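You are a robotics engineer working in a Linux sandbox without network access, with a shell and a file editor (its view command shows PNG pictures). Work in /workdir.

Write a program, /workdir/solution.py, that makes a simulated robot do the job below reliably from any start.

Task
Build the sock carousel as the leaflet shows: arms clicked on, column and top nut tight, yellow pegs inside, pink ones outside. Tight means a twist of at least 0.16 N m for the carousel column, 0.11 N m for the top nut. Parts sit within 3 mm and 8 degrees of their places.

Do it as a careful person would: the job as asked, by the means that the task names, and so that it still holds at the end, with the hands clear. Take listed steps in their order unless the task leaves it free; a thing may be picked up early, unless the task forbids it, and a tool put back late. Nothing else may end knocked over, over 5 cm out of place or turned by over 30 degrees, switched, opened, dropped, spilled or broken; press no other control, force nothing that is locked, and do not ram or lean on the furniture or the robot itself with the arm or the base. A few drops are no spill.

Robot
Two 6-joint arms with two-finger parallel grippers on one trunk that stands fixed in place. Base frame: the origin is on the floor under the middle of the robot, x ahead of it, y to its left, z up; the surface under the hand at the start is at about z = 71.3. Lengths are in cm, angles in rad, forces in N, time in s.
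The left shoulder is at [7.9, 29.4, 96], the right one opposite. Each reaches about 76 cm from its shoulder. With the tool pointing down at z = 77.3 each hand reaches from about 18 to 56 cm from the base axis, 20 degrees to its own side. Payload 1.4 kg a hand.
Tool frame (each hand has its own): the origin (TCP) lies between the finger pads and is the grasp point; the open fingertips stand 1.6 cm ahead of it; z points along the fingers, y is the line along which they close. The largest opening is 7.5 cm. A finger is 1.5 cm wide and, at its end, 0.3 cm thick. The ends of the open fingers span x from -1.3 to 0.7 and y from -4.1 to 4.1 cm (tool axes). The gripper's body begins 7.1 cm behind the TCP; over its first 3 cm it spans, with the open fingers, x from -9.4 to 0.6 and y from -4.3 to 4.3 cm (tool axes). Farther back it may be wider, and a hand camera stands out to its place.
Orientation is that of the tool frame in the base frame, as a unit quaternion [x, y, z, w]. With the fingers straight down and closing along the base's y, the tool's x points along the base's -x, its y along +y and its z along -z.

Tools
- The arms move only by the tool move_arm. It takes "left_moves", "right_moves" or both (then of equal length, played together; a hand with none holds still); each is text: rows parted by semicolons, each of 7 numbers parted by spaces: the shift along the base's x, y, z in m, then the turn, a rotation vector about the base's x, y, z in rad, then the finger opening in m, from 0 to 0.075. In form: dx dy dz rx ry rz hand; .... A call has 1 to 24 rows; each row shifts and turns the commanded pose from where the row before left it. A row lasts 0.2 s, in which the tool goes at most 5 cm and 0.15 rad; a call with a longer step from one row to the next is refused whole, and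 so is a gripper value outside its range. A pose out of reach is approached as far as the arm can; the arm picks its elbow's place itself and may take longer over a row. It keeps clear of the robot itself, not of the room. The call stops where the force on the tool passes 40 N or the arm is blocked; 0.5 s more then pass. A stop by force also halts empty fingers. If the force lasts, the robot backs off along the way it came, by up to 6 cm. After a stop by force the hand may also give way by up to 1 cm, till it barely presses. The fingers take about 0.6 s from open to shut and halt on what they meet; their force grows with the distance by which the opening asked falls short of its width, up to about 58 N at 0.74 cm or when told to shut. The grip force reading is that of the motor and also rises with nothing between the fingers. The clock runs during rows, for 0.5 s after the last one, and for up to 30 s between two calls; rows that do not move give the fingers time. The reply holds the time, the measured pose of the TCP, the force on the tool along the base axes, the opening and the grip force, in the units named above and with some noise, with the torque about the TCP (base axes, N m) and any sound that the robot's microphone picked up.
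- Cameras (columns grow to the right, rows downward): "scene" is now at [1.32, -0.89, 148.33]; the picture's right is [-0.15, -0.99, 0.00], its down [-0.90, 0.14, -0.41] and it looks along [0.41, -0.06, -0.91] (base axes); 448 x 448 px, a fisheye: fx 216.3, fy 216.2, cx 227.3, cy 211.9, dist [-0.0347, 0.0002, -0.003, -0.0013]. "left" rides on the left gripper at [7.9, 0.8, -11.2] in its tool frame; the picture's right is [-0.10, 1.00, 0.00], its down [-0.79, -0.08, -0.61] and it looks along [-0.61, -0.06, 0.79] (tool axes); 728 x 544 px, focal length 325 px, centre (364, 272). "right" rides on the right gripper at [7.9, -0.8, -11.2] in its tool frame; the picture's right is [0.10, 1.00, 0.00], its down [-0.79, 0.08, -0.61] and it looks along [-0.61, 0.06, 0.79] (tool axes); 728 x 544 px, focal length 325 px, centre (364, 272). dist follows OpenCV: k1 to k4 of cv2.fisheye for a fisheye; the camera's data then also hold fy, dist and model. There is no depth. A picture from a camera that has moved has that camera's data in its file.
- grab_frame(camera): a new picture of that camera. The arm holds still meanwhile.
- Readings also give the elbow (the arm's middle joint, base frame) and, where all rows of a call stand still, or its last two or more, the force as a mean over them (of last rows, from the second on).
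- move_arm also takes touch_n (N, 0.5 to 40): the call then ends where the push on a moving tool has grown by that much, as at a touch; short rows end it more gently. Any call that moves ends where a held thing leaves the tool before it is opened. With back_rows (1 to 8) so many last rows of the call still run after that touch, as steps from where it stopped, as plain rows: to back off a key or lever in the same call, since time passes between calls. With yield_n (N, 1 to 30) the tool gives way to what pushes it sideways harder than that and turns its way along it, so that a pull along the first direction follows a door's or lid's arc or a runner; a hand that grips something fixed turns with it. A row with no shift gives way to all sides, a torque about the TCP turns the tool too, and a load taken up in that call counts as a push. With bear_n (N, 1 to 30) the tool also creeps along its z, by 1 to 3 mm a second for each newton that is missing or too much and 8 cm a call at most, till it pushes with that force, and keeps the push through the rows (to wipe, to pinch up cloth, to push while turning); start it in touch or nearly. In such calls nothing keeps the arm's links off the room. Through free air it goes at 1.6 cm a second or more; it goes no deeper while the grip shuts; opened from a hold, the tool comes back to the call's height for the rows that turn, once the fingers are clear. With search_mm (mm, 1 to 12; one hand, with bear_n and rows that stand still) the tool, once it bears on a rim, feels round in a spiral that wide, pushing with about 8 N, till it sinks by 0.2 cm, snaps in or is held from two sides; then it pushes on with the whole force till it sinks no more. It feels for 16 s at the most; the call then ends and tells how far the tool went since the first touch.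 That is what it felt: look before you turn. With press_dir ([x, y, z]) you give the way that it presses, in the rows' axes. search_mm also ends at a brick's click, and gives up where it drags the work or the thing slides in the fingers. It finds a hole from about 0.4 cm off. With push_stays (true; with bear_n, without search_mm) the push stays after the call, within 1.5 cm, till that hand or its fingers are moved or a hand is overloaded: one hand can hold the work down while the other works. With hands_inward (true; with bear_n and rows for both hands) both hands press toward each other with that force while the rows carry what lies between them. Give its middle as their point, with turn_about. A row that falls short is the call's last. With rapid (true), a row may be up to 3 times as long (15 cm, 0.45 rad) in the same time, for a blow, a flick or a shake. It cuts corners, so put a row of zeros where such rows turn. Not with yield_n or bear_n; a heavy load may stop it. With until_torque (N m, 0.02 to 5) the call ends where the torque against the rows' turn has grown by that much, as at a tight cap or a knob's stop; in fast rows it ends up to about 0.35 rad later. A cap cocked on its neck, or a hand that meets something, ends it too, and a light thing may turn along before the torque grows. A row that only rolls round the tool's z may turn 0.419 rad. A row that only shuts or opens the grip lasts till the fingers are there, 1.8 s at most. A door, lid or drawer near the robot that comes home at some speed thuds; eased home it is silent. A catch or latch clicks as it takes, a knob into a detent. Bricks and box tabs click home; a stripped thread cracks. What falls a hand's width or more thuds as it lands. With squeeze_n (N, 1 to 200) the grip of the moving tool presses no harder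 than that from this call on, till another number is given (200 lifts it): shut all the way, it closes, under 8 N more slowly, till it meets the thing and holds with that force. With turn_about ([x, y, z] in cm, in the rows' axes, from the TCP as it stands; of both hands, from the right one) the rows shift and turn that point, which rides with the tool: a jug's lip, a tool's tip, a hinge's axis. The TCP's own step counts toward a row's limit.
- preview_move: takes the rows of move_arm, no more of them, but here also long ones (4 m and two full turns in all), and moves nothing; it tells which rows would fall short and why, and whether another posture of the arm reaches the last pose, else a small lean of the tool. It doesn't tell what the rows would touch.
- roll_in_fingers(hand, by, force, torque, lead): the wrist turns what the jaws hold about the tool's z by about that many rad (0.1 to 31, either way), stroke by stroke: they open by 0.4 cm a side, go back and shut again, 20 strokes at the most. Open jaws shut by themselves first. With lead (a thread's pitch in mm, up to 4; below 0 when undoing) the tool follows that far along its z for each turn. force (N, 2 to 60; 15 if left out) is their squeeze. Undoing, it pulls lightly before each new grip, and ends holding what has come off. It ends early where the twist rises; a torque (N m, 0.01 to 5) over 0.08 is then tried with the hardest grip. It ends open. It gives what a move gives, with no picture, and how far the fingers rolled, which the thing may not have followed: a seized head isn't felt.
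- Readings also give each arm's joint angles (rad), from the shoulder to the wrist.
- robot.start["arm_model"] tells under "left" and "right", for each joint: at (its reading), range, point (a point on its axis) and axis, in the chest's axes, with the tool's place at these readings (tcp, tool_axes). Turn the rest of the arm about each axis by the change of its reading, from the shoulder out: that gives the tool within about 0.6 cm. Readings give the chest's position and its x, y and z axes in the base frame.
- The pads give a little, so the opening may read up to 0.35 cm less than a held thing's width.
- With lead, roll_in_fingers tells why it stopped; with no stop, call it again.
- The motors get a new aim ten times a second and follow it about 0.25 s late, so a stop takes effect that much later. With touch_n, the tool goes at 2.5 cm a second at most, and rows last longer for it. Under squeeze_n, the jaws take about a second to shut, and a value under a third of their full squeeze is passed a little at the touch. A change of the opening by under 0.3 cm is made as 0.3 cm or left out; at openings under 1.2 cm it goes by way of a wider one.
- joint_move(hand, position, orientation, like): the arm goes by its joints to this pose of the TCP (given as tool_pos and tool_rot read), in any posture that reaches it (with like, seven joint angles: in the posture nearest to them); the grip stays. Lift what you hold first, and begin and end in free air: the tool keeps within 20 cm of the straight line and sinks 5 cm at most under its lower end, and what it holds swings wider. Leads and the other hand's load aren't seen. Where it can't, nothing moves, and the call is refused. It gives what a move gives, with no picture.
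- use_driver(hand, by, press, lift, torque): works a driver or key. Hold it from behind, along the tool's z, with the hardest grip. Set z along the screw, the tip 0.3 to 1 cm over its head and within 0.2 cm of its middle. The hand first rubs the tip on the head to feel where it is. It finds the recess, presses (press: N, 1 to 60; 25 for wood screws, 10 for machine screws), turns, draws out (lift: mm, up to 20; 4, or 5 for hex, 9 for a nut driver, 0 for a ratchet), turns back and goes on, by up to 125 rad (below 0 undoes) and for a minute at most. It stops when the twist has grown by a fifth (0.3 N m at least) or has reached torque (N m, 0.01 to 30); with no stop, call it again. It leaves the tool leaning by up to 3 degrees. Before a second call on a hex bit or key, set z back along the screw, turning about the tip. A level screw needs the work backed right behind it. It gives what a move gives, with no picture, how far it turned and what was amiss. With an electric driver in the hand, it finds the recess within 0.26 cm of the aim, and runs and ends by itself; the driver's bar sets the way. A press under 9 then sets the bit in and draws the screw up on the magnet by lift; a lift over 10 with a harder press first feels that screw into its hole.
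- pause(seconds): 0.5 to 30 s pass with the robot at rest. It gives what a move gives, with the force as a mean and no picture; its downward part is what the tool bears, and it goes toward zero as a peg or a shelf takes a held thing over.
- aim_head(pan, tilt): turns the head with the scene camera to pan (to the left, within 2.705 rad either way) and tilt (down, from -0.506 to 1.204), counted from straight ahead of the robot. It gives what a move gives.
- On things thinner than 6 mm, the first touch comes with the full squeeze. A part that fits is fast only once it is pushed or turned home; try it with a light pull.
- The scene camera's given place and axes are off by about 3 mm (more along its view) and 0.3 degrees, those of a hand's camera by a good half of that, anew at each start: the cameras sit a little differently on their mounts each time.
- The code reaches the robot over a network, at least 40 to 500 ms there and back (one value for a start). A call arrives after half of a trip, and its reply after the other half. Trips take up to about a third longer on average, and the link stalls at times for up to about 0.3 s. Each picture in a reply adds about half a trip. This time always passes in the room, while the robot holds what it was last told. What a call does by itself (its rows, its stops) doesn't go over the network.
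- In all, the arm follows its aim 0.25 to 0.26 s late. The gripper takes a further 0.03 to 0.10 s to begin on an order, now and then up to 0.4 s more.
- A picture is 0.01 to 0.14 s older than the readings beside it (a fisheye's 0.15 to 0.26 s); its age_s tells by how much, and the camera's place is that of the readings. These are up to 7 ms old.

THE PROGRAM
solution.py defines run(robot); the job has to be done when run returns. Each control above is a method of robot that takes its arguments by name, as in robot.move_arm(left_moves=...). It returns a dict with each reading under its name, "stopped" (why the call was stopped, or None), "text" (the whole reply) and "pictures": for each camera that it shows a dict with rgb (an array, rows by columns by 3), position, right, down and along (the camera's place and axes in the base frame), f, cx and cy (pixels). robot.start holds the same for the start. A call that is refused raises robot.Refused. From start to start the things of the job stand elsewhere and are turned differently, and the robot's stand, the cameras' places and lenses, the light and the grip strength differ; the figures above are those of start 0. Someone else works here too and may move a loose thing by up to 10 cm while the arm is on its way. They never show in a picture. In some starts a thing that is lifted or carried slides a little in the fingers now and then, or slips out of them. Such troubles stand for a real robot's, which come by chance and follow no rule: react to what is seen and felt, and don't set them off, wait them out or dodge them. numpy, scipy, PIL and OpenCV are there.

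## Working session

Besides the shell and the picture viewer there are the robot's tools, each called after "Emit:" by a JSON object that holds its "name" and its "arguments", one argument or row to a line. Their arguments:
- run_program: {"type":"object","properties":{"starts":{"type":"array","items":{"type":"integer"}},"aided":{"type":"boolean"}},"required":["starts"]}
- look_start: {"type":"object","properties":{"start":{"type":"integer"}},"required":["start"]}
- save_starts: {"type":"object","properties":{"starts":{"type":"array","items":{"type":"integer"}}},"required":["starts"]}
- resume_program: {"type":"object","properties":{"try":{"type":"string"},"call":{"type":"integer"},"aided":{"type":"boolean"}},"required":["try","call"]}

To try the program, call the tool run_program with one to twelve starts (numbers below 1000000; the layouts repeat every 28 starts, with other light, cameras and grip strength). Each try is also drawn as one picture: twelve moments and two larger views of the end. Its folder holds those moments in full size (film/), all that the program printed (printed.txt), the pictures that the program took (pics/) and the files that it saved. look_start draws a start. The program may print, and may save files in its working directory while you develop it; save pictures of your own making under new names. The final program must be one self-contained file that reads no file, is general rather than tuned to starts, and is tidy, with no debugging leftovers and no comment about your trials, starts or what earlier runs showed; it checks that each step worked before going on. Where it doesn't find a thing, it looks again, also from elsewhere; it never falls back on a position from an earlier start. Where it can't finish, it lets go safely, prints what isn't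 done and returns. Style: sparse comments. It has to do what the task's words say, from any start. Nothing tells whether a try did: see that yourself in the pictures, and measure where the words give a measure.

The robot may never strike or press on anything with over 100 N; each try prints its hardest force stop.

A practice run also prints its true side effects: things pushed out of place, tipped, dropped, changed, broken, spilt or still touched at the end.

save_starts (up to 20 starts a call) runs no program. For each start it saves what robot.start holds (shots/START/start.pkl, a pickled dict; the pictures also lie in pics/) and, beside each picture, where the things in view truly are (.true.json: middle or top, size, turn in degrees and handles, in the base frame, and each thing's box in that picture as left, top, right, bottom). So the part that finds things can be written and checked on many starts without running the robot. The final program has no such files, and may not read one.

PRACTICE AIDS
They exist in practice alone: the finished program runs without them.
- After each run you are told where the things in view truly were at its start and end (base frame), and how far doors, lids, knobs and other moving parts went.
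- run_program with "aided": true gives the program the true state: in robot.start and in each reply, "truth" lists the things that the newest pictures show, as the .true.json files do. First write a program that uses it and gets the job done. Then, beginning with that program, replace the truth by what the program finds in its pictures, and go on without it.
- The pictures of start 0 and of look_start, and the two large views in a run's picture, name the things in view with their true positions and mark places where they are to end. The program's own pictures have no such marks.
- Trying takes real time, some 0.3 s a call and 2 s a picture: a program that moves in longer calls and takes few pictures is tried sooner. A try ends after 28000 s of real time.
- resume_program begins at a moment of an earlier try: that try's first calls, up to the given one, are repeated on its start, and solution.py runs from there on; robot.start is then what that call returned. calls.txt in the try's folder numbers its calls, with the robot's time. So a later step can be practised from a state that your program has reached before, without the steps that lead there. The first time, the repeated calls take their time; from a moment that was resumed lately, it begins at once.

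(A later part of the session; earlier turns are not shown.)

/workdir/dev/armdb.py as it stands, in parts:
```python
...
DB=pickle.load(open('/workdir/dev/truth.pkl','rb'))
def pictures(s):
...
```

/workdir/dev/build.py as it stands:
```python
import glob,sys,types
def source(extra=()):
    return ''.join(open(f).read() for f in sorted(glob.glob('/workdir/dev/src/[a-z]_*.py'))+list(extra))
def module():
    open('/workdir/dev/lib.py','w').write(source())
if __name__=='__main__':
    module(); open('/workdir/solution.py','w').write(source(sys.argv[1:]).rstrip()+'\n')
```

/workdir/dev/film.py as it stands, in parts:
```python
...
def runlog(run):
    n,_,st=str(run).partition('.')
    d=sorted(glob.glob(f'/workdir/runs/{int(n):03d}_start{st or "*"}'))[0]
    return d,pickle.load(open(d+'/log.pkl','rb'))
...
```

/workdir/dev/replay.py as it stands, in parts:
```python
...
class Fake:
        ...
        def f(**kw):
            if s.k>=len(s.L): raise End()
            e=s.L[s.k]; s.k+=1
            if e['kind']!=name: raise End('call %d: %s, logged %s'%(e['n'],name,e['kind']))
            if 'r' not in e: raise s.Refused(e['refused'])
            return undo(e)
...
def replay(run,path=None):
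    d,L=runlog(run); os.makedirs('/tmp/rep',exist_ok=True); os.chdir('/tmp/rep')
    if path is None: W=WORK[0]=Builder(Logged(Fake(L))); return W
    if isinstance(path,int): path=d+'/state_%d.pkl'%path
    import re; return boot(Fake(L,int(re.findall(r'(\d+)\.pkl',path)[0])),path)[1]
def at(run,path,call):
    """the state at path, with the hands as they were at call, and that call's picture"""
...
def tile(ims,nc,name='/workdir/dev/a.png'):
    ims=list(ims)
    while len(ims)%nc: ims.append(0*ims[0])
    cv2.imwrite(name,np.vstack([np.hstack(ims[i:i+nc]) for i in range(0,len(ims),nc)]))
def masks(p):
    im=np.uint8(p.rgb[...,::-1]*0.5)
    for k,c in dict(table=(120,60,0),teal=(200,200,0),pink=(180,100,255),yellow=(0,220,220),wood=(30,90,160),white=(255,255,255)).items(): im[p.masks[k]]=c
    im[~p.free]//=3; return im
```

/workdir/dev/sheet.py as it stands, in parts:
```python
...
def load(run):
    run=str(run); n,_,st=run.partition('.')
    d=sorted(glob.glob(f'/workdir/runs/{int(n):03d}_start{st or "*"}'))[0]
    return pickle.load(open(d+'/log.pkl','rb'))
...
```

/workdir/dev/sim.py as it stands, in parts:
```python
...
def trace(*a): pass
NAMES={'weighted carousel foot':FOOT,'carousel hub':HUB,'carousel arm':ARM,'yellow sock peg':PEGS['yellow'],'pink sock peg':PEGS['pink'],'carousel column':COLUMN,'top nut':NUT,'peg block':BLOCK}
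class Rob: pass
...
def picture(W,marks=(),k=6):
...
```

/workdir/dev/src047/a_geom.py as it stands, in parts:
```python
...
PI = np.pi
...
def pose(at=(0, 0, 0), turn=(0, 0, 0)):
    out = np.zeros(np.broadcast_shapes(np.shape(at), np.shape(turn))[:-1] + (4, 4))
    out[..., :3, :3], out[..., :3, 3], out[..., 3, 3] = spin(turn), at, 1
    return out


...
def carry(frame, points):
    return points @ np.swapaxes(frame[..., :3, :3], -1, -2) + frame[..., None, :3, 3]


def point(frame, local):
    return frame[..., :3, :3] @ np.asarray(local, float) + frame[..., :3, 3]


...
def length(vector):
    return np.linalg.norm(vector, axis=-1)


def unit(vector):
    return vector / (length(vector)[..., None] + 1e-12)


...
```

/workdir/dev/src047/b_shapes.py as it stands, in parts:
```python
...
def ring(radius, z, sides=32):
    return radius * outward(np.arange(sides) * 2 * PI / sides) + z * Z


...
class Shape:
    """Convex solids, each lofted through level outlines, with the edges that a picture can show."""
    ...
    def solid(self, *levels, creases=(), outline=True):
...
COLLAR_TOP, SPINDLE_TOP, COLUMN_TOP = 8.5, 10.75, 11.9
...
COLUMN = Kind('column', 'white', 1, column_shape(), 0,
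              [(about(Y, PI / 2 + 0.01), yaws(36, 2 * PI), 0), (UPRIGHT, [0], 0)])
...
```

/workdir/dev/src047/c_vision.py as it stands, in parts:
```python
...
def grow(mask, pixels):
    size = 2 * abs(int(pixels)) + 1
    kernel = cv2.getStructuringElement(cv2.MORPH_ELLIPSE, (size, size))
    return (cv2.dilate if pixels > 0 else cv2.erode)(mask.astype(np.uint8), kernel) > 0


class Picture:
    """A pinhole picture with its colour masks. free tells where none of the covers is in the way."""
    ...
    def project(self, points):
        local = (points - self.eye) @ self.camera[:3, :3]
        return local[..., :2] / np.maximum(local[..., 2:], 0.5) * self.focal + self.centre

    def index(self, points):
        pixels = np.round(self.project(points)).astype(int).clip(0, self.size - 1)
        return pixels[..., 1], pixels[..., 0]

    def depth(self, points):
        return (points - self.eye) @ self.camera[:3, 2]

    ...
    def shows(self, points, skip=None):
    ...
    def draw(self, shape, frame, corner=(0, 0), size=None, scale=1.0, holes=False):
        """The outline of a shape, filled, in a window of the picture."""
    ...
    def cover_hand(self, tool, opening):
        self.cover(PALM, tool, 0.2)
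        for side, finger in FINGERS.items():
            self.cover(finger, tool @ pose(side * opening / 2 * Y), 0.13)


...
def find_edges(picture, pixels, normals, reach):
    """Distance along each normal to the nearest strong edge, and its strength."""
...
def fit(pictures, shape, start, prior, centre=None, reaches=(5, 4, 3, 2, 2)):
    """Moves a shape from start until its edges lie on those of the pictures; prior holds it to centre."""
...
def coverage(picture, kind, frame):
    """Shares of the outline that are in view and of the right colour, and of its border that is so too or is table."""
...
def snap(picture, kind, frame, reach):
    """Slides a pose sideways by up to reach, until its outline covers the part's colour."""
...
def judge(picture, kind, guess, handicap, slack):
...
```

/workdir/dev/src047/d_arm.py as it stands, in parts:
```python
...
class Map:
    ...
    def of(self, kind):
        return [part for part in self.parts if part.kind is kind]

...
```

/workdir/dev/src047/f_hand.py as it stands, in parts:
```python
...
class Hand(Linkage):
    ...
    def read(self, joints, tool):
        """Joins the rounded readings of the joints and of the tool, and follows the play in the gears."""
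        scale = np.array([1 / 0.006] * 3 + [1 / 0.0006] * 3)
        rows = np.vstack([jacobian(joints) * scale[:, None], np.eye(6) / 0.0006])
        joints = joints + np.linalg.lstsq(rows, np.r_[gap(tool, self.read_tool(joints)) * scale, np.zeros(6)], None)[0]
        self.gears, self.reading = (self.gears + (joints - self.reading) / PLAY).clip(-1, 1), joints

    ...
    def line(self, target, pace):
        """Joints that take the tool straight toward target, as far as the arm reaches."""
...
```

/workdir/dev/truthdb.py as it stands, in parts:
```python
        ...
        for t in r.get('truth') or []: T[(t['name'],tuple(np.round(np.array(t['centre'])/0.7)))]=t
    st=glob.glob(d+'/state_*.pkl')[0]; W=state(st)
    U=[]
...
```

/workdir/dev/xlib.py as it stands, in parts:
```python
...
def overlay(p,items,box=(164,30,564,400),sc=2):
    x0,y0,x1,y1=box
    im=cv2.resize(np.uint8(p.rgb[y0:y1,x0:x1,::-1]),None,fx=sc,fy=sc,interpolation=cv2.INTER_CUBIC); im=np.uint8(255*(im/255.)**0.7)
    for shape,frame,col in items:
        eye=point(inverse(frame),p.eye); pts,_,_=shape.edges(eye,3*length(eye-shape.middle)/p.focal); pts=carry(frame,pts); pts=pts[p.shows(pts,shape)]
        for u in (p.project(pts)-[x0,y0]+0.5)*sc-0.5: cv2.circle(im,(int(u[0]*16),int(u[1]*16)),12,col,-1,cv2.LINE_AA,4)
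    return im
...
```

```bash
cd /workdir; cat > /tmp/t8.py <<'E'
from replay import *
import re
ims=[]
for s,call in ((2,64),(2,66),(2,114),(2,117),(5,97),(5,109),(5,114),(1,45),(1,64)):
    run='47.%d'%s; d,L=runlog(run)
    sts=sorted(int(re.findall(r'(\d+)\.pkl',f)[0]) for f in glob.glob(d+'/state_*.pkl')); st=max(x for x in sts if x<call)
    W,h,p=at(run,st,call)
    part=W.map.of(COLUMN)[0]; f=judge(p,COLUMN,part.frame,0,0.2)
    im=overlay(p,[(COLUMN.shape,f.fit.frame,(0,0,255))],(214,100,514,400),1.1); m=cv2.resize(masks(p)[100:400,214:514],im.shape[1::-1],interpolation=cv2.INTER_NEAREST)
    c=p.index(point(f.fit.frame,4*Z)); g=p.rgb[470:530,280:460].reshape(-1,3).mean(0)
    print(s,call,p.rgb[c],'light %.0f'%p.light,'grey',g,[ '%.2f'%x for x in coverage(p,COLUMN,f.fit.frame)])
    cv2.putText(im,'%d.%d'%(s,call),(5,25),0,0.8,(255,255,0),2); ims.append(np.hstack([im,m]))
tile(ims,3)
E
dev/py /tmp/t8.py
```

```text
2 64 [151. 148. 143.] light 83 grey [31.91 30.4  28.83] ['1.00', '0.90', '0.00', '1.00']
2 66 [75. 73. 68.] light 72 grey [23.06 22.17 20.03] ['1.00', '0.78', '0.01', '0.97']
2 114 [43. 45. 44.] light 69 grey [22.67 22.08 20.31] ['1.00', '0.16', '0.12', '0.75']
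2 117 [69. 70. 67.] light 77 grey [25.76 24.37 22.16] ['1.00', '0.42', '0.17', '0.80']
5 97 [135. 148. 157.] light 83 grey [22.05 24.89 27.5 ] ['1.00', '0.47', '0.01', '0.96']
5 109 [122. 133. 141.] light 83 grey [23.86 26.59 29.13] ['1.00', '0.86', '0.06', '0.91']
5 114 [121. 133. 141.] light 82 grey [21.08 23.78 26.25] ['1.00', '0.63', '0.02', '0.96']
1 45 [71. 84. 93.] light 86 grey [35.63 35.91 36.44] ['1.00', '0.01', '0.06', '0.87']
1 64 [54. 58. 55.] light 84 grey [19.67 20.   20.06] ['1.00', '0.40', '0.38', '0.59']
```

View /workdir/dev/a.png

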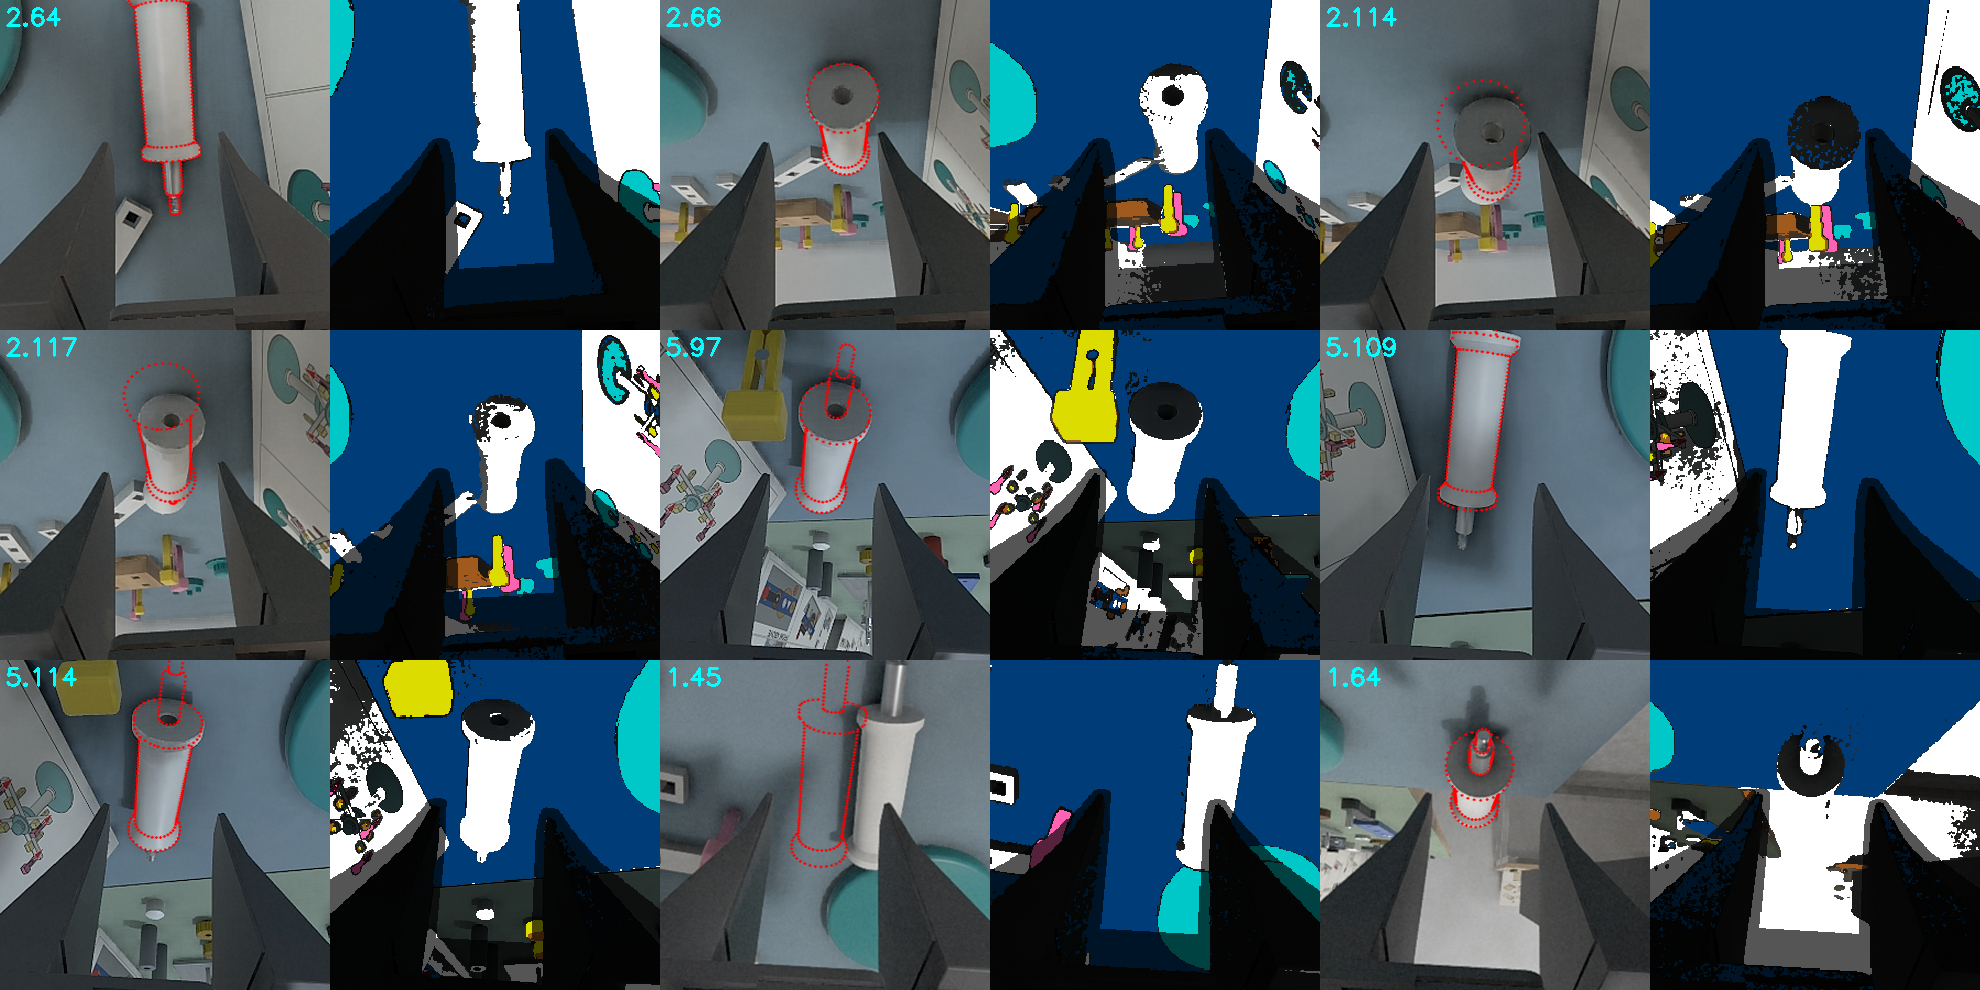

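```bash
cd /workdir; cat dev/armdb.py; cat dev/src/g_job.py | sed -n 1,150p
```

```text
import sys,pickle; sys.path.insert(0,'/workdir/dev')
from replay import *
DB=pickle.load(open('/workdir/dev/truth.pkl','rb'))
def pictures(s):
    st=DB[s]['state']; run='%d.%d'%(int(st.split('/')[-2][:3]),s)
    W=replay(run,st); d,L=runlog(run)
    for e in L['log']:
        if 'r' not in e: continue
        r=undo(e)
        if e['kind']!='grab_frame':
            for h in W.hands: h.note(r)
        elif e['kw']['camera']!='scene':
            c=e['kw']['camera']; h=W.hands[c=='right']; shot=r['pictures'][c]
            h.read(h.reading,camera_pose(shot)@inverse(h.mount)); yield W,e['n'],h.develop(shot)
if __name__=='__main__':
    out=[]
    for s in map(int,sys.argv[2:]):
        for W,n,p in pictures(s):
            T=[t for t in DB[s]['things'] if t['name']=='carousel arm']
            for g in detect(p,W.room,0.25,[ARM,COLUMN]):
                if g.kind is not ARM: continue
                t=min(T,key=lambda t:length(np.array(t['centre'])[:2]-g.frame[:2,3]))
                if length(np.array(t['centre'])[:2]-g.frame[:2,3])>3: continue
                ok=abs(wrap(heading(g.frame[:3,0])-np.radians(t['yaw'])))<0.5
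                f=g.fit.frame@about(Z,0 if ok else PI)
                xs,ys=np.meshgrid(np.arange(-6,6,0.04),np.arange(-1.4,1.4,0.04)); P=carry(f,np.c_[xs.ravel(),ys.ravel(),0*xs.ravel()+1])
                at=np.float32(p.project(P)).reshape(*xs.shape,2); im=cv2.remap(p.rgb,at[...,0],at[...,1],cv2.INTER_LINEAR)
                out.append(dict(s=s,n=n,ok=ok,score=g.score,seen=g.seen,depth=float(p.depth(f[:3,3])),im=np.uint8(im),eye=point(inverse(f),p.eye),shown=p.shows(P).reshape(xs.shape),light=p.light))
    pickle.dump(out,open(sys.argv[1],'wb'))
# ---------------------------------------------------------------- the job

def tool_pose(at, facing, tilt=0.0, roll=0.0):
    """Fingers down, leaning their tips by tilt toward the heading facing, and rolled about themselves."""
    return pose(at) @ about(Z, facing) @ about(Y, PI - tilt) @ about(Z, roll)


PARKED = np.array([-1.2, -0.15, 1.8, 1.49, 0, 0])


class Workplace:
    def __init__(self, robot):
        self.robot, self.random = robot, np.random.default_rng(1)
        self.hands = [Hand(robot, name) for name in ('left', 'right')]
        self.carousel, self.tight, self.doubt = None, set(), 0
        for hand in self.hands:
            hand.anchor()
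            hand.swing(np.r_[hand.aim[0], PARKED[1:]], self.parking(hand))
        robot.aim_head(pan=-0.15, tilt=0.95)
        self.room = Room(self.overview())
        self.ground = Heights.ground(self.room, self.hands)
        self.map = Map(self.room, self.hands)

    def overview(self):
        plan = plan_view(self.robot.grab_frame(camera='scene')['pictures']['scene'])
        plan.view = View(None, None, None, plan.camera)
        return plan

    def loose(self, kind):
        return kind.count - (self.carousel.count(kind) if self.carousel else 0)

    @staticmethod
    def parking(hand):
        return PARKED * [hand.side, 1, 1, 1, 1, 1]

    def heights(self, *without):
        bodies = [(part.kind.shape, part.frame) for part in self.map.parts if part not in without]
        return Heights(self.ground, bodies + (self.carousel.bodies() if self.carousel else []))

    def route(self, hand, goal, points, heights):
        """Stops on a free way to goal: straight if it can be, else over higher or drawn-in postures."""
        def clear(a, b):
            path = hand.paced(a, b, 1.5)
            need = np.full(len(path), 2.0)
            need[:4], need[-4:] = min(2.0, ends.get(id(a), 2.0)), min(2.0, ends.get(id(b), 2.0))
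            return (heights.arm_clearance(hand, path, points) >= np.maximum(need, MARGINS[0])).all()

        def above(joints):
            lifted = [hand.joints_for(shifted(hand.tool(joints), rise * Z)) for rise in (4, 9, 15)]
            raised = [joints - [0, bend, 0, 0, 0, 0] for bend in (0.15, 0.35)]
            drawn = [np.r_[joints[0], lift, 1.55, 1.3, 0, joints[5]] for lift in (0.1, -0.3)]
            return [joints] + [stop for stop in lifted + raised + drawn if hand.leeway(stop) > 0.02 and clear(joints, stop)]
        start = hand.joints.copy()
        ends = {id(joints): float(heights.arm_clearance(hand, joints[None], points)[0]) for joints in (start, goal)}
        if clear(start, goal):
            return [goal]
        pairs = [(a, b) for b in above(goal) for a in above(start)]
        for a, b in sorted(pairs, key=lambda ab: length(ab[0] - start) + length(ab[0] - ab[1]) + length(ab[1] - goal)):
            if clear(a, b):
                return [stop for stop in (a, b) if stop is not start and stop is not goal] + [goal]
        return None

    def park(self, hands):
        for hand in hands:
            if np.abs(hand.aim - self.parking(hand)).max() > 0.15:
                self.go(hand, self.parking(hand))
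            hand.anchored = False

    def travel(self, hand, goal, opening=None):
        self.park([other for other in self.hands if other is not hand])
        self.go(hand, goal, opening)

    def go(self, hand, goal, opening=None):
        if hand.leeway(goal) < -0.02:
            raise Trouble('the %s arm does not reach so far' % hand.name)
        if not hand.anchored:
            hand.anchor()
        stops = self.route(hand, goal, hand.points(opening or 0), self.heights())
        if stops is None:
            raise NoWay('no free way for the %s arm' % hand.name)
        if not hand.swing(*stops, opening=opening):
            raise Trouble('the %s arm was stopped: %s' % (hand.name, hand.reply['stopped']))

    def take_in(self, picture, slack):
        scene = picture.covered(self.carousel.bodies(), 0.2) if self.carousel else picture
        self.map.absorb(scene, detect(scene, self.room, slack, [kind for kind in KINDS if self.loose(kind)]), slack)
        self.map.adjust()
        self.map.prune(self.loose)
        return scene

    def scan(self, hand):
        known = sum(view.arm is hand and len(view.notes) > 1 for view in self.map.views)
        return self.take_in(hand.look(), 1.0 if known < 2 else 0.6 if known < 5 else 0.25)

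    def look_from(self, hand, joints):
        try:
            self.travel(hand, joints)
        except NoWay:
            return
        self.scan(hand)

    def viewpoints(self, hand, spots, weights, size):
        """Free postures that look toward these spots, and which of the spots each one shows."""
        rng = self.random
        aims = rng.choice(spots, size, p=weights / weights.sum()) + rng.normal(size=(size, 3)) * [4, 4, 0]
        tools = (tool_pose(aims, heading(aims - hand.shoulder[:3, 3]), rng.uniform(-0.15, 0.95, size))
                 @ about(X, rng.normal(0, 0.25, size)) @ about(Z, rng.uniform(-1.7, 1.7, size))
                 @ pose(np.outer(rng.uniform(11, 20, size), -Z)))
        joints = hand.joints_for(tools)
        joints = joints[(hand.leeway(joints) > 0.06) & (tools[:, 2, 3] > TABLE + 10)]
        joints = joints[self.heights().arm_clearance(hand, joints + [0, 0.06, 0, 0, 0, 0], hand_points(WIDE)) >= 2]
        local = carry(inverse(hand.camera(joints, 0.0, hand.errors)), spots)
        across, down = (local[..., k] / np.maximum(local[..., 2], 0.1) for k in (0, 1))
        return joints, (np.abs(across) < 0.9) & (down > -0.7) & (down < -0.05) & (local[..., 2] < 33)

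    def survey(self, hand, count):
        """Looks at the table from varied postures, chosen to show many parts and to tell the arm's errors apart."""
        looks = np.array([part.looks for part in self.map.parts], float)
        joints, shows = self.viewpoints(hand, np.array([part.middle for part in self.map.parts]), 1 + 0 * looks, 1500)
        trials = hand.errors + np.vstack([np.zeros(len(ERROR_SPREAD)), np.diag(ERROR_SPREAD) * 1e-3])
        cameras = hand.camera(joints[:, None], 0.0, trials)
        slopes = gap(cameras[:, 1:], cameras[:, :1]) * 1e3 * [1, 1, 1, 25, 25, 25] / 0.15
        slopes *= (np.minimum(shows.sum(1), 4)[:, None, None] / 4) ** 2
        known, chosen = np.eye(len(ERROR_SPREAD)), []
        for _ in range(count):
            gain = np.linalg.slogdet(np.eye(6) + np.swapaxes(slopes, 1, 2) @ np.linalg.inv(known) @ slopes)[1]
            best = np.argmax(gain + shows @ (1.5 / (1 + looks) ** 2))
            known, looks = known + slopes[best] @ slopes[best].T, looks + shows[best]
            chosen.append(best)
        for step in range(count):
            best = min(chosen, key=lambda k: -shows[k].sum() if step < 2 else length(joints[k] - hand.aim))
            chosen.remove(best)
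            self.look_from(hand, joints[best])

    def search(self, kind, count, looks):
        """Looks round the table until so many parts of this kind are known, first where the head sees their colour."""
        if len(self.map.sure(kind)) >= count:
            return True
        self.park(self.hands)
        plan = self.take_in(self.overview(), 0.3)
        plan = plan.covered([(part.kind.shape, part.frame) for part in self.map.parts if part.looks and part.merit > 0.5], 0.7)
        spots = box_points((10, -85, TABLE + 1), (85, 45, TABLE + 1), 2.5)
        spots = spots[self.room.holds(spots, 0.5)]
        colour = cv2.blur(np.float32(plan.masks[kind.colour] & plan.free & ~plan.draw(LEAFLET, self.room.leaflet)), (17, 17))
        weights = 0.004 + colour[plan.index(spots)]
        for hand in self.hands:
            weights += 0.03 * np.exp(-(length((spots - hand.last_held)[:, :2]) / 12) ** 2)
        for _ in range(looks):
            options = [(hand, *view) for hand in self.hands for view in zip(*self.viewpoints(hand, spots, weights, 300))]
            hand, joints, shows = max(options, key=lambda option: option[2] @ weights)
```

```bash
cd /workdir; cat > /tmp/t9.py <<'E'
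from armdb import *
END=pose(COLLAR_TOP*Z,PI*X)
def spindle_sign(picture, frame):
    axis = carry(frame, np.outer(np.linspace(COLLAR_TOP + 0.2, COLUMN_TOP - 0.6, 12), Z))
    side = unit(np.cross(frame[:3, 2], axis[0] - picture.eye))
    lanes = axis + np.multiply.outer([-0.25, 0, 0.25, -1.1, 1.1], side)[:, None]
    body = grow(picture.draw(Shape().solid(ring(1.7, -0.1), ring(1.7, COLLAR_TOP + 0.1)), frame), 1)
    shown = (picture.shows(lanes.reshape(-1, 3)).reshape(5, -1) & ~body[picture.index(lanes)])[:3].all(0)
    table = picture.masks['table'][picture.index(lanes)]
    core, flanks = table[:3].mean(0), table[3:].mean(0)
    return ((flanks*(1-core) - core**2) * shown).sum() / max(shown.sum(), 6), shown.sum(), core[shown].mean() if shown.any() else -1
out=[]
for s in map(int,sys.argv[1:]):
    t=[t for t in DB[s]['things'] if t['name']=='carousel column'][0]; line=[]
    for W,n,p in pictures(s):
        part=W.map.of(COLUMN)
        if not part: continue
        f=part[0].frame
        if length(point(f,COLUMN.shape.middle)[:2]-t['centre'][:2])>2: f=f@END; flipped=True
        else: flipped=False
        if p.depth(carry(f,COLUMN.shape.corners)).min()<2 or coverage(p,COLUMN,f)[0]<0.4: continue
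        g=judge(p,COLUMN,snap(p,COLUMN,f,2),0,0.25)
        if g.fit.met<0.45: continue
        a,b=spindle_sign(p,g.fit.frame),spindle_sign(p,g.fit.frame@END)
        line.append('%.1f(%d %.1f|%d)'%(a[0]-b[0],a[1],a[2],b[1]))
    print(s,'FLIP' if flipped else '',*line)
E
dev/py /tmp/t9.py $(seq 0 13) > /tmp/o1 2>&1 & dev/py /tmp/t9.py $(seq 14 27) > /tmp/o2 2>&1; wait; cat /tmp/o1 /tmp/o2 | cut -c1-250
```

```text
0  1.8(9 0.1|11) 1.9(6 0.1|7) 0.2(6 0.5|8) 0.5(0 -1.0|3) 1.9(10 0.1|8) 1.8(10 0.1|10) -0.3(5 0.3|3) 0.2(0 -1.0|7) -0.2(0 -1.0|9)
1  1.0(0 -1.0|7) 1.8(10 0.1|10) 0.7(3 0.0|4) 1.0(0 -1.0|9) 0.9(11 0.1|0) 0.9(8 0.1|0) 1.7(10 0.1|7) 1.4(3 0.2|7) 1.0(0 -1.0|9) 0.2(0 -1.0|9)
2  0.8(0 -1.0|5) 0.3(10 0.3|0) 0.3(0 -1.0|2) 1.4(10 0.3|5) 0.0(0 -1.0|0) 1.8(10 0.1|11) -0.0(6 0.5|0) -0.2(6 0.4|3)
3  1.3(2 0.0|6) 1.4(3 0.1|7) 1.0(0 -1.0|8) 1.8(6 0.2|9) 0.0(0 -1.0|0) 1.9(8 0.1|11) 1.1(9 0.4|8) 0.2(9 0.3|0) 1.3(7 0.3|9)
4  0.8(11 0.2|9) 1.4(6 0.0|8) 0.5(0 -1.0|3) 1.2(3 0.0|7) 0.0(0 -1.0|0) 0.8(0 -1.0|5) 0.8(3 0.0|5) 0.0(0 -1.0|0)
5  1.2(11 0.2|9) 1.2(6 0.0|1) 1.1(9 0.2|5) 0.8(11 0.0|10) 0.0(0 -1.0|0) 0.5(10 0.3|8) 0.2(0 -1.0|1) 1.6(6 0.3|8)
6  1.5(5 0.3|8) 0.8(11 0.2|0) 1.0(9 0.1|6) 0.0(2 0.3|4) -0.4(7 0.5|9) 1.8(9 0.1|11) 0.0(0 -1.0|0) 0.8(8 0.1|0) 1.7(10 0.1|8)
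7  1.0(1 0.0|6) 1.0(0 -1.0|6) 1.0(2 0.2|11) 0.5(0 -1.0|3) 0.8(6 0.0|9) 1.0(0 -1.0|8) 0.5(0 -1.0|3) 0.0(0 -1.0|0)
8  0.4(10 0.1|0) 0.5(10 0.3|8) 0.3(2 0.2|0) 0.7(8 0.0|10) 1.5(7 0.0|9) 0.7(7 0.2|0) 1.4(9 0.1|7) 1.6(8 0.2|5) 0.1(8 0.2|11) 1.0(6 0.0|9) 0.2(3 0.0|0)
9  0.9(9 0.1|0) 1.5(10 0.1|4) 0.6(6 0.3|0) 0.1(9 0.3|8) 1.2(6 0.0|2) 0.0(0 -1.0|0) 0.1(9 0.3|6) 0.9(10 0.1|0)
10  1.4(10 0.3|8) 0.0(0 -1.0|0) 1.6(8 0.3|6) 0.6(8 0.3|6) 0.8(9 0.2|5) 0.3(6 0.3|0) 0.0(0 -1.0|0) 1.6(10 0.2|7) -0.5(9 0.6|6)
11  1.9(10 0.0|11) 0.7(6 0.1|8) 0.3(0 -1.0|2) 1.3(4 0.0|10) -0.4(10 0.3|8) 0.4(8 0.1|0) 0.1(0 -1.0|8) 0.7(0 -1.0|4)
12  1.0(3 0.0|7) 0.2(1 0.0|0) -0.1(7 0.0|4) -0.6(8 0.0|6) 0.8(6 0.0|5) -0.5(9 0.0|6) 0.4(7 0.2|3) -1.2(11 0.5|9) -0.5(11 0.5|9) -1.0(9 0.0|7) 1.0(9 0.0|7)
13  1.9(11 0.1|9) 1.9(10 0.1|10) 1.6(8 0.2|5) 1.4(9 0.4|11) 1.0(0 -1.0|8) 0.0(0 -1.0|0) 1.6(11 0.3|10) 1.4(6 0.1|3)
14  0.9(3 0.0|7) -0.3(6 0.3|8) 2.0(7 0.0|10) 0.0(0 -1.0|0) 1.0(0 -1.0|9) 0.7(0 -1.0|4) 1.0(0 -1.0|6) 0.5(0 -1.0|3) 1.9(11 0.1|10) 0.7(0 -1.0|4) 0.9(1 0.0|5)
15  0.6(9 0.3|0) 1.6(9 0.3|10) 1.7(10 0.2|8) 1.4(9 0.4|11) 0.8(10 0.3|1) 1.5(8 0.2|6) 0.7(11 0.1|9) 1.1(10 0.2|9) 0.3(11 0.2|9) 1.0(0 -1.0|7) 1.0(0 -1.0|8) 0.6(5 0.8|7)
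16  1.7(6 0.2|10) 0.0(0 -1.0|0) 1.7(11 0.2|9) 1.7(7 0.2|10) 0.2(0 -1.0|1)
17  0.9(3 0.1|3) 1.2(1 0.0|6) 1.8(5 0.0|8) 0.8(11 0.1|0) 1.7(4 0.0|11) 0.0(0 -1.0|0)
18  1.9(7 0.0|10) 1.9(8 0.0|10) 0.0(0 -1.0|0) 0.2(0 -1.0|1) 0.5(0 -1.0|3) 1.3(6 0.1|8) 1.0(0 -1.0|6) 0.8(8 0.1|11) 1.0(0 -1.0|8) 0.0(0 -1.0|0) 0.8(6 0.4|9) -0.2(7 0.8|10)
19  1.0(0 -1.0|6) 1.0(10 0.1|1) 1.3(4 0.1|10) 0.7(0 -1.0|4) 0.8(0 -1.0|5) 1.0(0 -1.0|7) 1.6(9 0.3|11) 1.7(10 0.1|5) 0.4(4 0.2|0) 1.8(7 0.1|10) 0.6(7 0.3|0)
20  0.5(3 0.0|0) 0.8(1 0.7|5) 1.7(7 0.2|9) 1.3(9 0.2|5) 1.8(8 0.1|10) 1.4(8 0.2|5) 1.7(10 0.2|10) 1.7(4 0.0|8) 0.1(6 0.8|4) 1.6(9 0.3|6)
21  0.3(6 0.3|1) 0.3(3 0.3|0) 0.4(8 0.3|6) 1.1(8 0.2|6) 0.4(8 0.2|5) 0.6(10 0.1|7) -0.2(0 -1.0|8)
22 FLIP 1.0(0 -1.0|12) -0.1(9 0.0|10) 1.0(0 -1.0|11) 1.0(0 -1.0|6) 1.0(6 0.1|3) 1.0(3 0.0|6) 1.0(6 0.0|7) 0.0(1 0.0|0) 0.0(0 -1.0|0) 1.5(8 0.0|11)
23  0.7(9 0.2|6) 0.4(9 0.3|6) 0.4(6 0.4|0) 0.4(3 0.1|0) 0.6(8 0.3|7) 0.8(11 0.1|5) 0.0(0 -1.0|4)
24  0.9(9 0.1|0) 1.2(10 0.1|2) 0.5(4 0.2|0) 0.2(3 0.3|0) 1.8(8 0.0|11) 1.7(11 0.0|10) 0.7(10 0.1|0) 0.7(9 0.1|0) 0.5(3 0.0|0)
25  1.3(8 0.2|10) 0.0(0 -1.0|0) 1.5(5 0.0|8) 0.0(0 -1.0|0) -0.4(1 0.0|5)
26  0.7(5 0.0|8) 0.0(0 -1.0|3) 0.5(11 0.1|9) 0.7(0 -1.0|9) -0.1(9 0.2|6) 0.9(10 0.1|8) -0.0(6 0.1|8) 0.7(4 0.0|7) 0.0(0 -1.0|0)
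27  0.7(4 0.0|0) 1.0(10 0.0|5) 0.8(8 0.0|5) 1.0(0 -1.0|7) 1.0(10 0.0|8) 1.0(0 -1.0|6) 0.0(3 0.0|1) 0.5(10 0.0|9) -0.5(9 0.0|8) 1.0(8 0.0|6)
```

```bash
cd /workdir; cat > /tmp/t10.py <<'E'
src=open('/tmp/t9.py').read().split('out=[]')[0]; exec(src)
ims=[]
for s in (12,10,27,6,25,14,11):
    t=[t for t in DB[s]['things'] if t['name']=='carousel column'][0]
    for W,n,p in pictures(s):
        f=W.map.of(COLUMN)[0].frame
        if p.depth(carry(f,COLUMN.shape.corners)).min()<2 or coverage(p,COLUMN,f)[0]<0.4: continue
        g=judge(p,COLUMN,snap(p,COLUMN,f,2),0,0.25)
        if g.fit.met<0.45: continue
        a,b=spindle_sign(p,g.fit.frame),spindle_sign(p,g.fit.frame@END)
        if a[0]-b[0]<-0.25:
            c=p.project(point(g.fit.frame,4.25*Z)).astype(int).clip([110,110],[618,434]); box=(c[0]-110,c[1]-110,c[0]+110,c[1]+110)
            im=overlay(p,[(COLUMN.shape,g.fit.frame,(0,0,255))],box,1.5); m=cv2.resize(masks(p)[box[1]:box[3],box[0]:box[2]],im.shape[1::-1],interpolation=cv2.INTER_NEAREST)
            cv2.putText(im,'%d.%d %.1f %.1f'%(s,n,a[0],b[0]),(5,25),0,0.7,(255,255,0),2); ims.append(np.hstack([im,m]))
tile(ims[:12],3)
E
dev/py /tmp/t10.py
```

```text
(no output)
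```

View /workdir/dev/a.png

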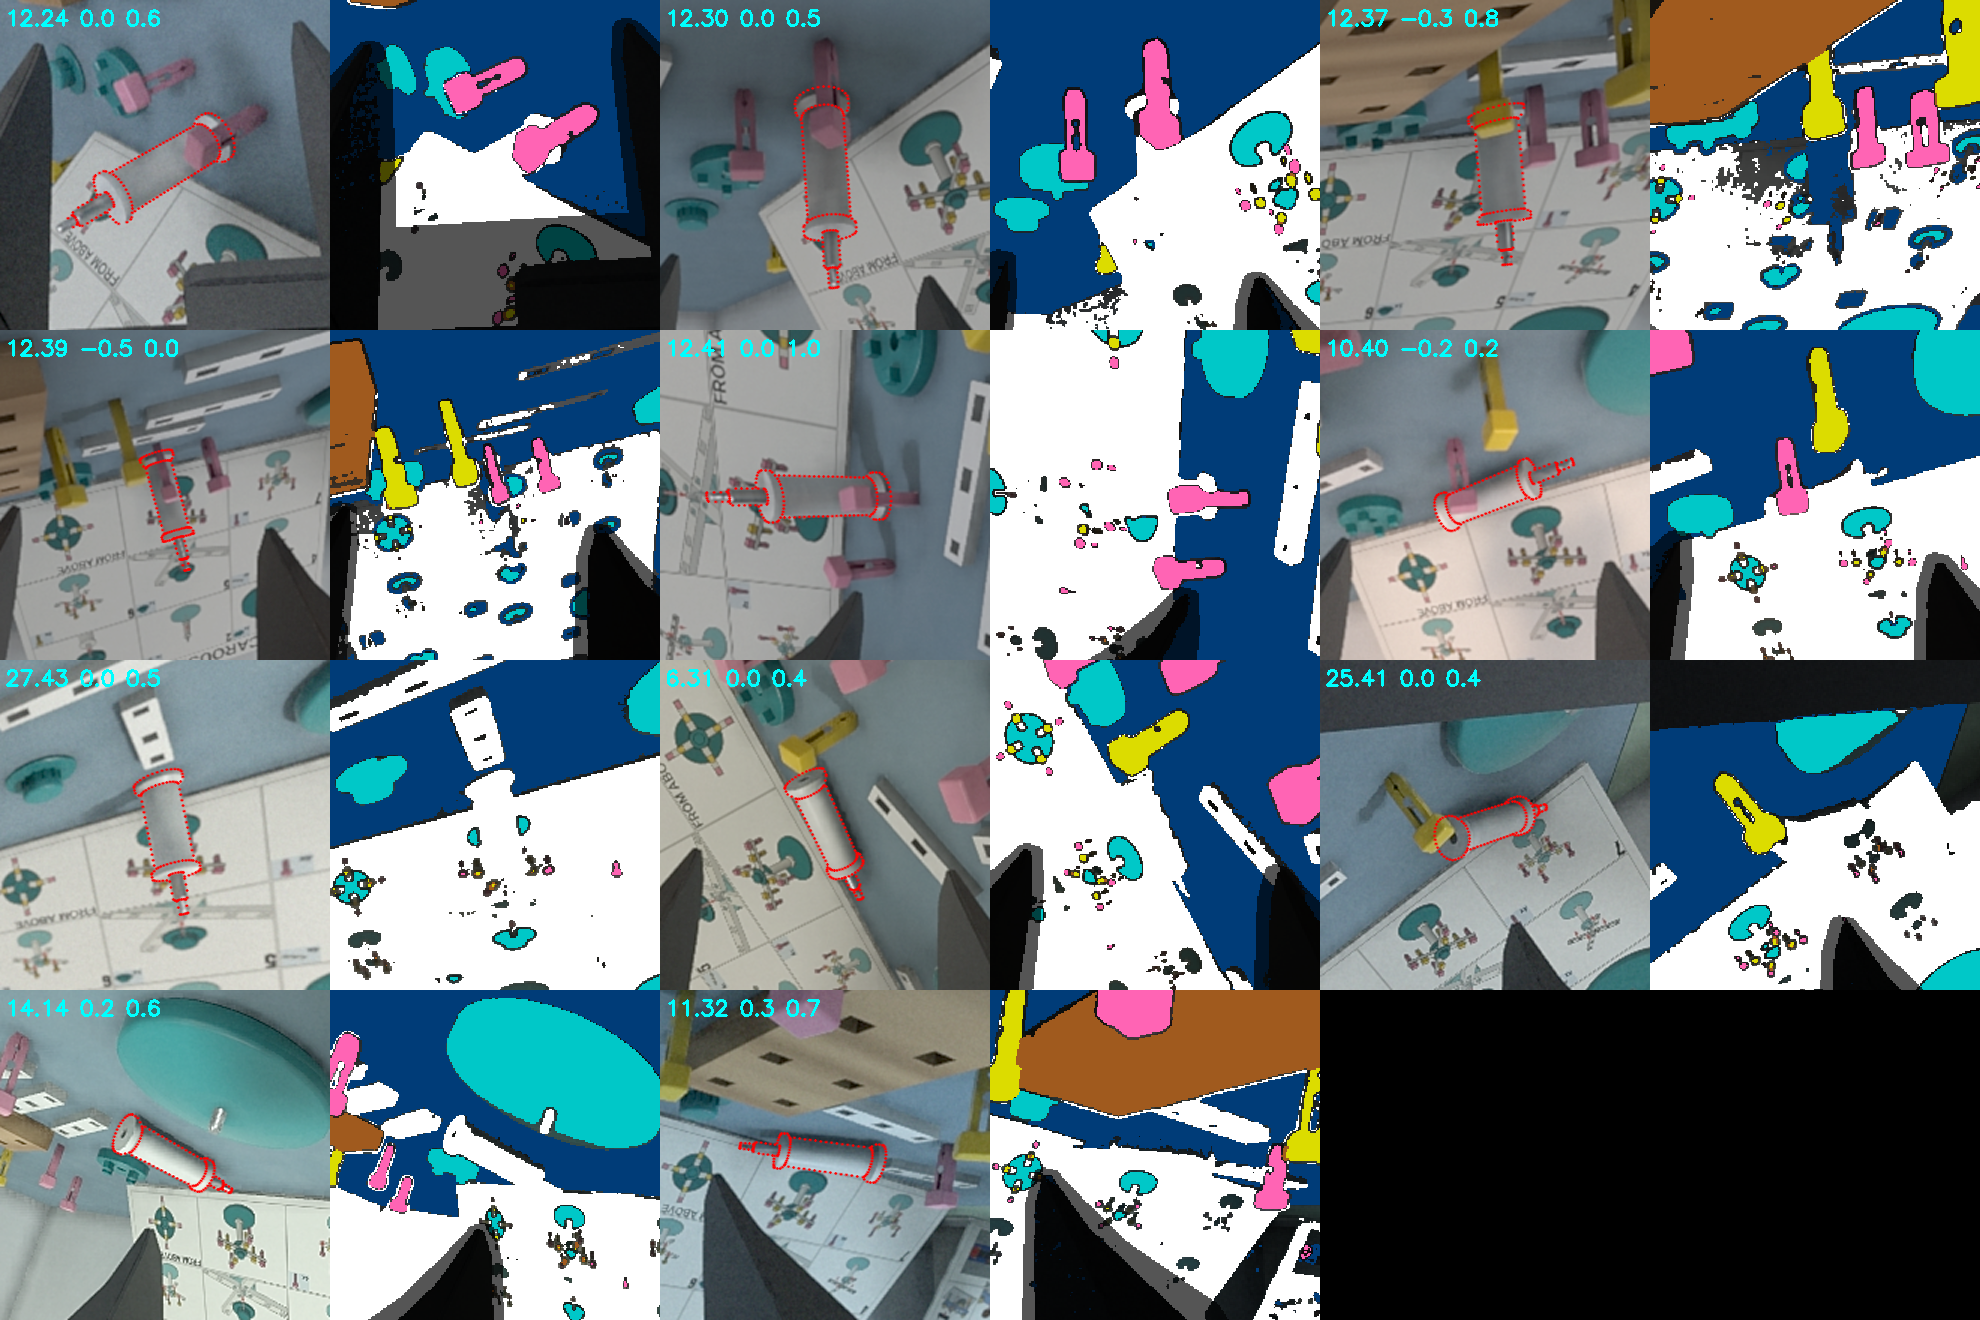

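```bash
cd /workdir; cat > /tmp/t11.py <<'E'
from armdb import *
END=pose(COLLAR_TOP*Z,PI*X)
out=[]
for s in map(int,sys.argv[2:]):
    t=[t for t in DB[s]['things'] if t['name']=='carousel column'][0]
    for W,n,p in pictures(s):
        f=W.map.of(COLUMN)[0].frame
        if length(point(f,COLUMN.shape.middle)[:2]-t['centre'][:2])>2: f=f@END
        if p.depth(carry(f,COLUMN.shape.corners)).min()<2 or coverage(p,COLUMN,f)[0]<0.4: continue
        g=judge(p,COLUMN,snap(p,COLUMN,f,2),0,0.25)
        if g.fit.met<0.45: continue
        g2=judge(p,COLUMN,g.fit.frame@END,0,0.25)
        out.append(dict(s=s,n=n,f=g.fit.frame,f2=g2.fit.frame,sc=(g.score,g2.score),rgb=cv2.imencode('.png',np.uint8(p.rgb))[1],cam=p.camera,focal=p.focal,centre=p.centre,here=p.covers[0][1],w=2*length(p.covers[1][1][:3,3]-p.covers[0][1][:3,3])))
pickle.dump(out,open(sys.argv[1],'wb'))
E
dev/py /tmp/t11.py /workdir/dev/col1.pkl $(seq 0 13) & dev/py /tmp/t11.py /workdir/dev/col2.pkl $(seq 14 27); wait
cat > /tmp/t12.py <<'E'
from replay import *
END=pose(COLLAR_TOP*Z,PI*X)
BODY=Shape().solid(ring(1.65, 0), ring(1.65, COLLAR_TOP))
def spindle_sign(picture, frame):
    axis = carry(frame, np.outer(np.linspace(COLLAR_TOP + 0.15, SPINDLE_TOP - 0.2, 12), Z))
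    side = unit(np.cross(frame[:3, 2], axis[0] - picture.eye))
    lanes = axis + np.multiply.outer([0,-0.5, 0.5], side)[:, None]
    index=picture.index(lanes)
    hidden = grow(picture.draw(BODY, frame), 1)|picture.masks['pink']|picture.masks['yellow']|picture.masks['wood']
    shown = (picture.shows(lanes.reshape(-1, 3)).reshape(3, -1) & ~hidden[index]).all(0)
    px=picture.project(lanes); along=unit(px[0,-1]-px[0,0]); n=np.tile([-along[1],along[0]],(24,1))
    miss,st=find_edges(picture,px[1:].reshape(-1,2),n,2.5)
    e=(np.tanh(st/20)*np.exp(-(miss/2)**2)).reshape(2,-1)
    table=picture.masks['table'][index][0]; teal=picture.masks['teal'][index][0]
    w=shown/max(shown.sum(),6)
    return np.array([w.sum(),(e.mean(0)*w).sum(),(e.min(0)*w).sum(),((table|teal)*w).sum(),(e.mean(0)*~(table|teal)*w).sum()])
R=[]
for r in pickle.load(open('/workdir/dev/col1.pkl','rb'))+pickle.load(open('/workdir/dev/col2.pkl','rb')):
    rgb=cv2.imdecode(r['rgb'],1); p=Picture(rgb,r['cam'],r['focal'],r['centre'],rgb[470:530,280:460].reshape(-1,3).mean(0)); p.cover_hand(r['here'],r['w'])
    R.append((r['s'],r['n'],spindle_sign(p,r['f']),spindle_sign(p,r['f']@END),r['sc']))
pickle.dump(R,open('/tmp/colf.pkl','wb'))
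A=np.array([r[2] for r in R]);B=np.array([r[3] for r in R]); S=np.array([r[0] for r in R]); sc=np.array([r[4] for r in R])
for nm,M in (('true',A),('false',B)):
    k=M[:,0]>0.9; print(nm,k.sum(),*[np.percentile(M[k,j],[0,3,10,50,90,97,100]) for j in (1,2,3,4)],sep='\n  ')
print('score diff',np.percentile(sc[:,0]-sc[:,1],[0,3,10,25,50,90]))
for w in ([-0.7,2,0,-0.5,0],[-0.5,0,2,-0.5,0],[-0.7,0,0,-0.3,2],[-0.6,0,1,-0.4,1]):
    d=(A-B)@w; print(w,np.percentile(d,[0,1,3,10,25,50,90]),'worst sum',min(d[S==s].sum() for s in range(28)),[(R[k][0],R[k][1]) for k in np.argsort(d)[:5]])
E
dev/py /tmp/t12.py
```

```text
true
  115
  [0.29 0.41 0.53 0.81 0.97 0.99 1.  ]
  [0.07 0.12 0.16 0.66 0.96 0.99 1.  ]
  [0.   0.   0.   0.   0.   0.3  0.91]
  [0.08 0.37 0.48 0.8  0.97 0.99 1.  ]
false
  100
  [0.07 0.09 0.1  0.21 0.47 0.59 0.79]
  [0.05 0.06 0.07 0.15 0.29 0.45 0.65]
  [0.   0.   0.57 1.   1.   1.   1.  ]
  [0.   0.   0.   0.   0.12 0.47 0.79]
score diff [-0.2  -0.02  0.01  0.06  0.11  0.17]
[-0.7, 2, 0, -0.5, 0] [-0.71 -0.19 -0.02  0.    0.26  0.8   1.8 ] worst sum 3.0115039646902595 [(9, 24), (9, 36), (0, 43), (2, 45), (1, 55)]
[-0.5, 0, 2, -0.5, 0] [-0.79 -0.42 -0.14  0.    0.16  0.71  1.73] worst sum 2.1783671356991854 [(9, 36), (9, 24), (2, 45), (8, 42), (15, 31)]
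[-0.7, 0, 0, -0.3, 2] [-0.71 -0.37 -0.07  0.    0.32  1.    1.92] worst sum 3.4187494110954244 [(9, 24), (2, 45), (18, 44), (9, 36), (12, 39)]
[-0.6, 0, 1, -0.4, 1] [-0.73 -0.37 -0.03  0.    0.24  0.84  1.77] worst sum 2.968791413701083 [(9, 24), (9, 36), (2, 45), (18, 44), (0, 43)]
```

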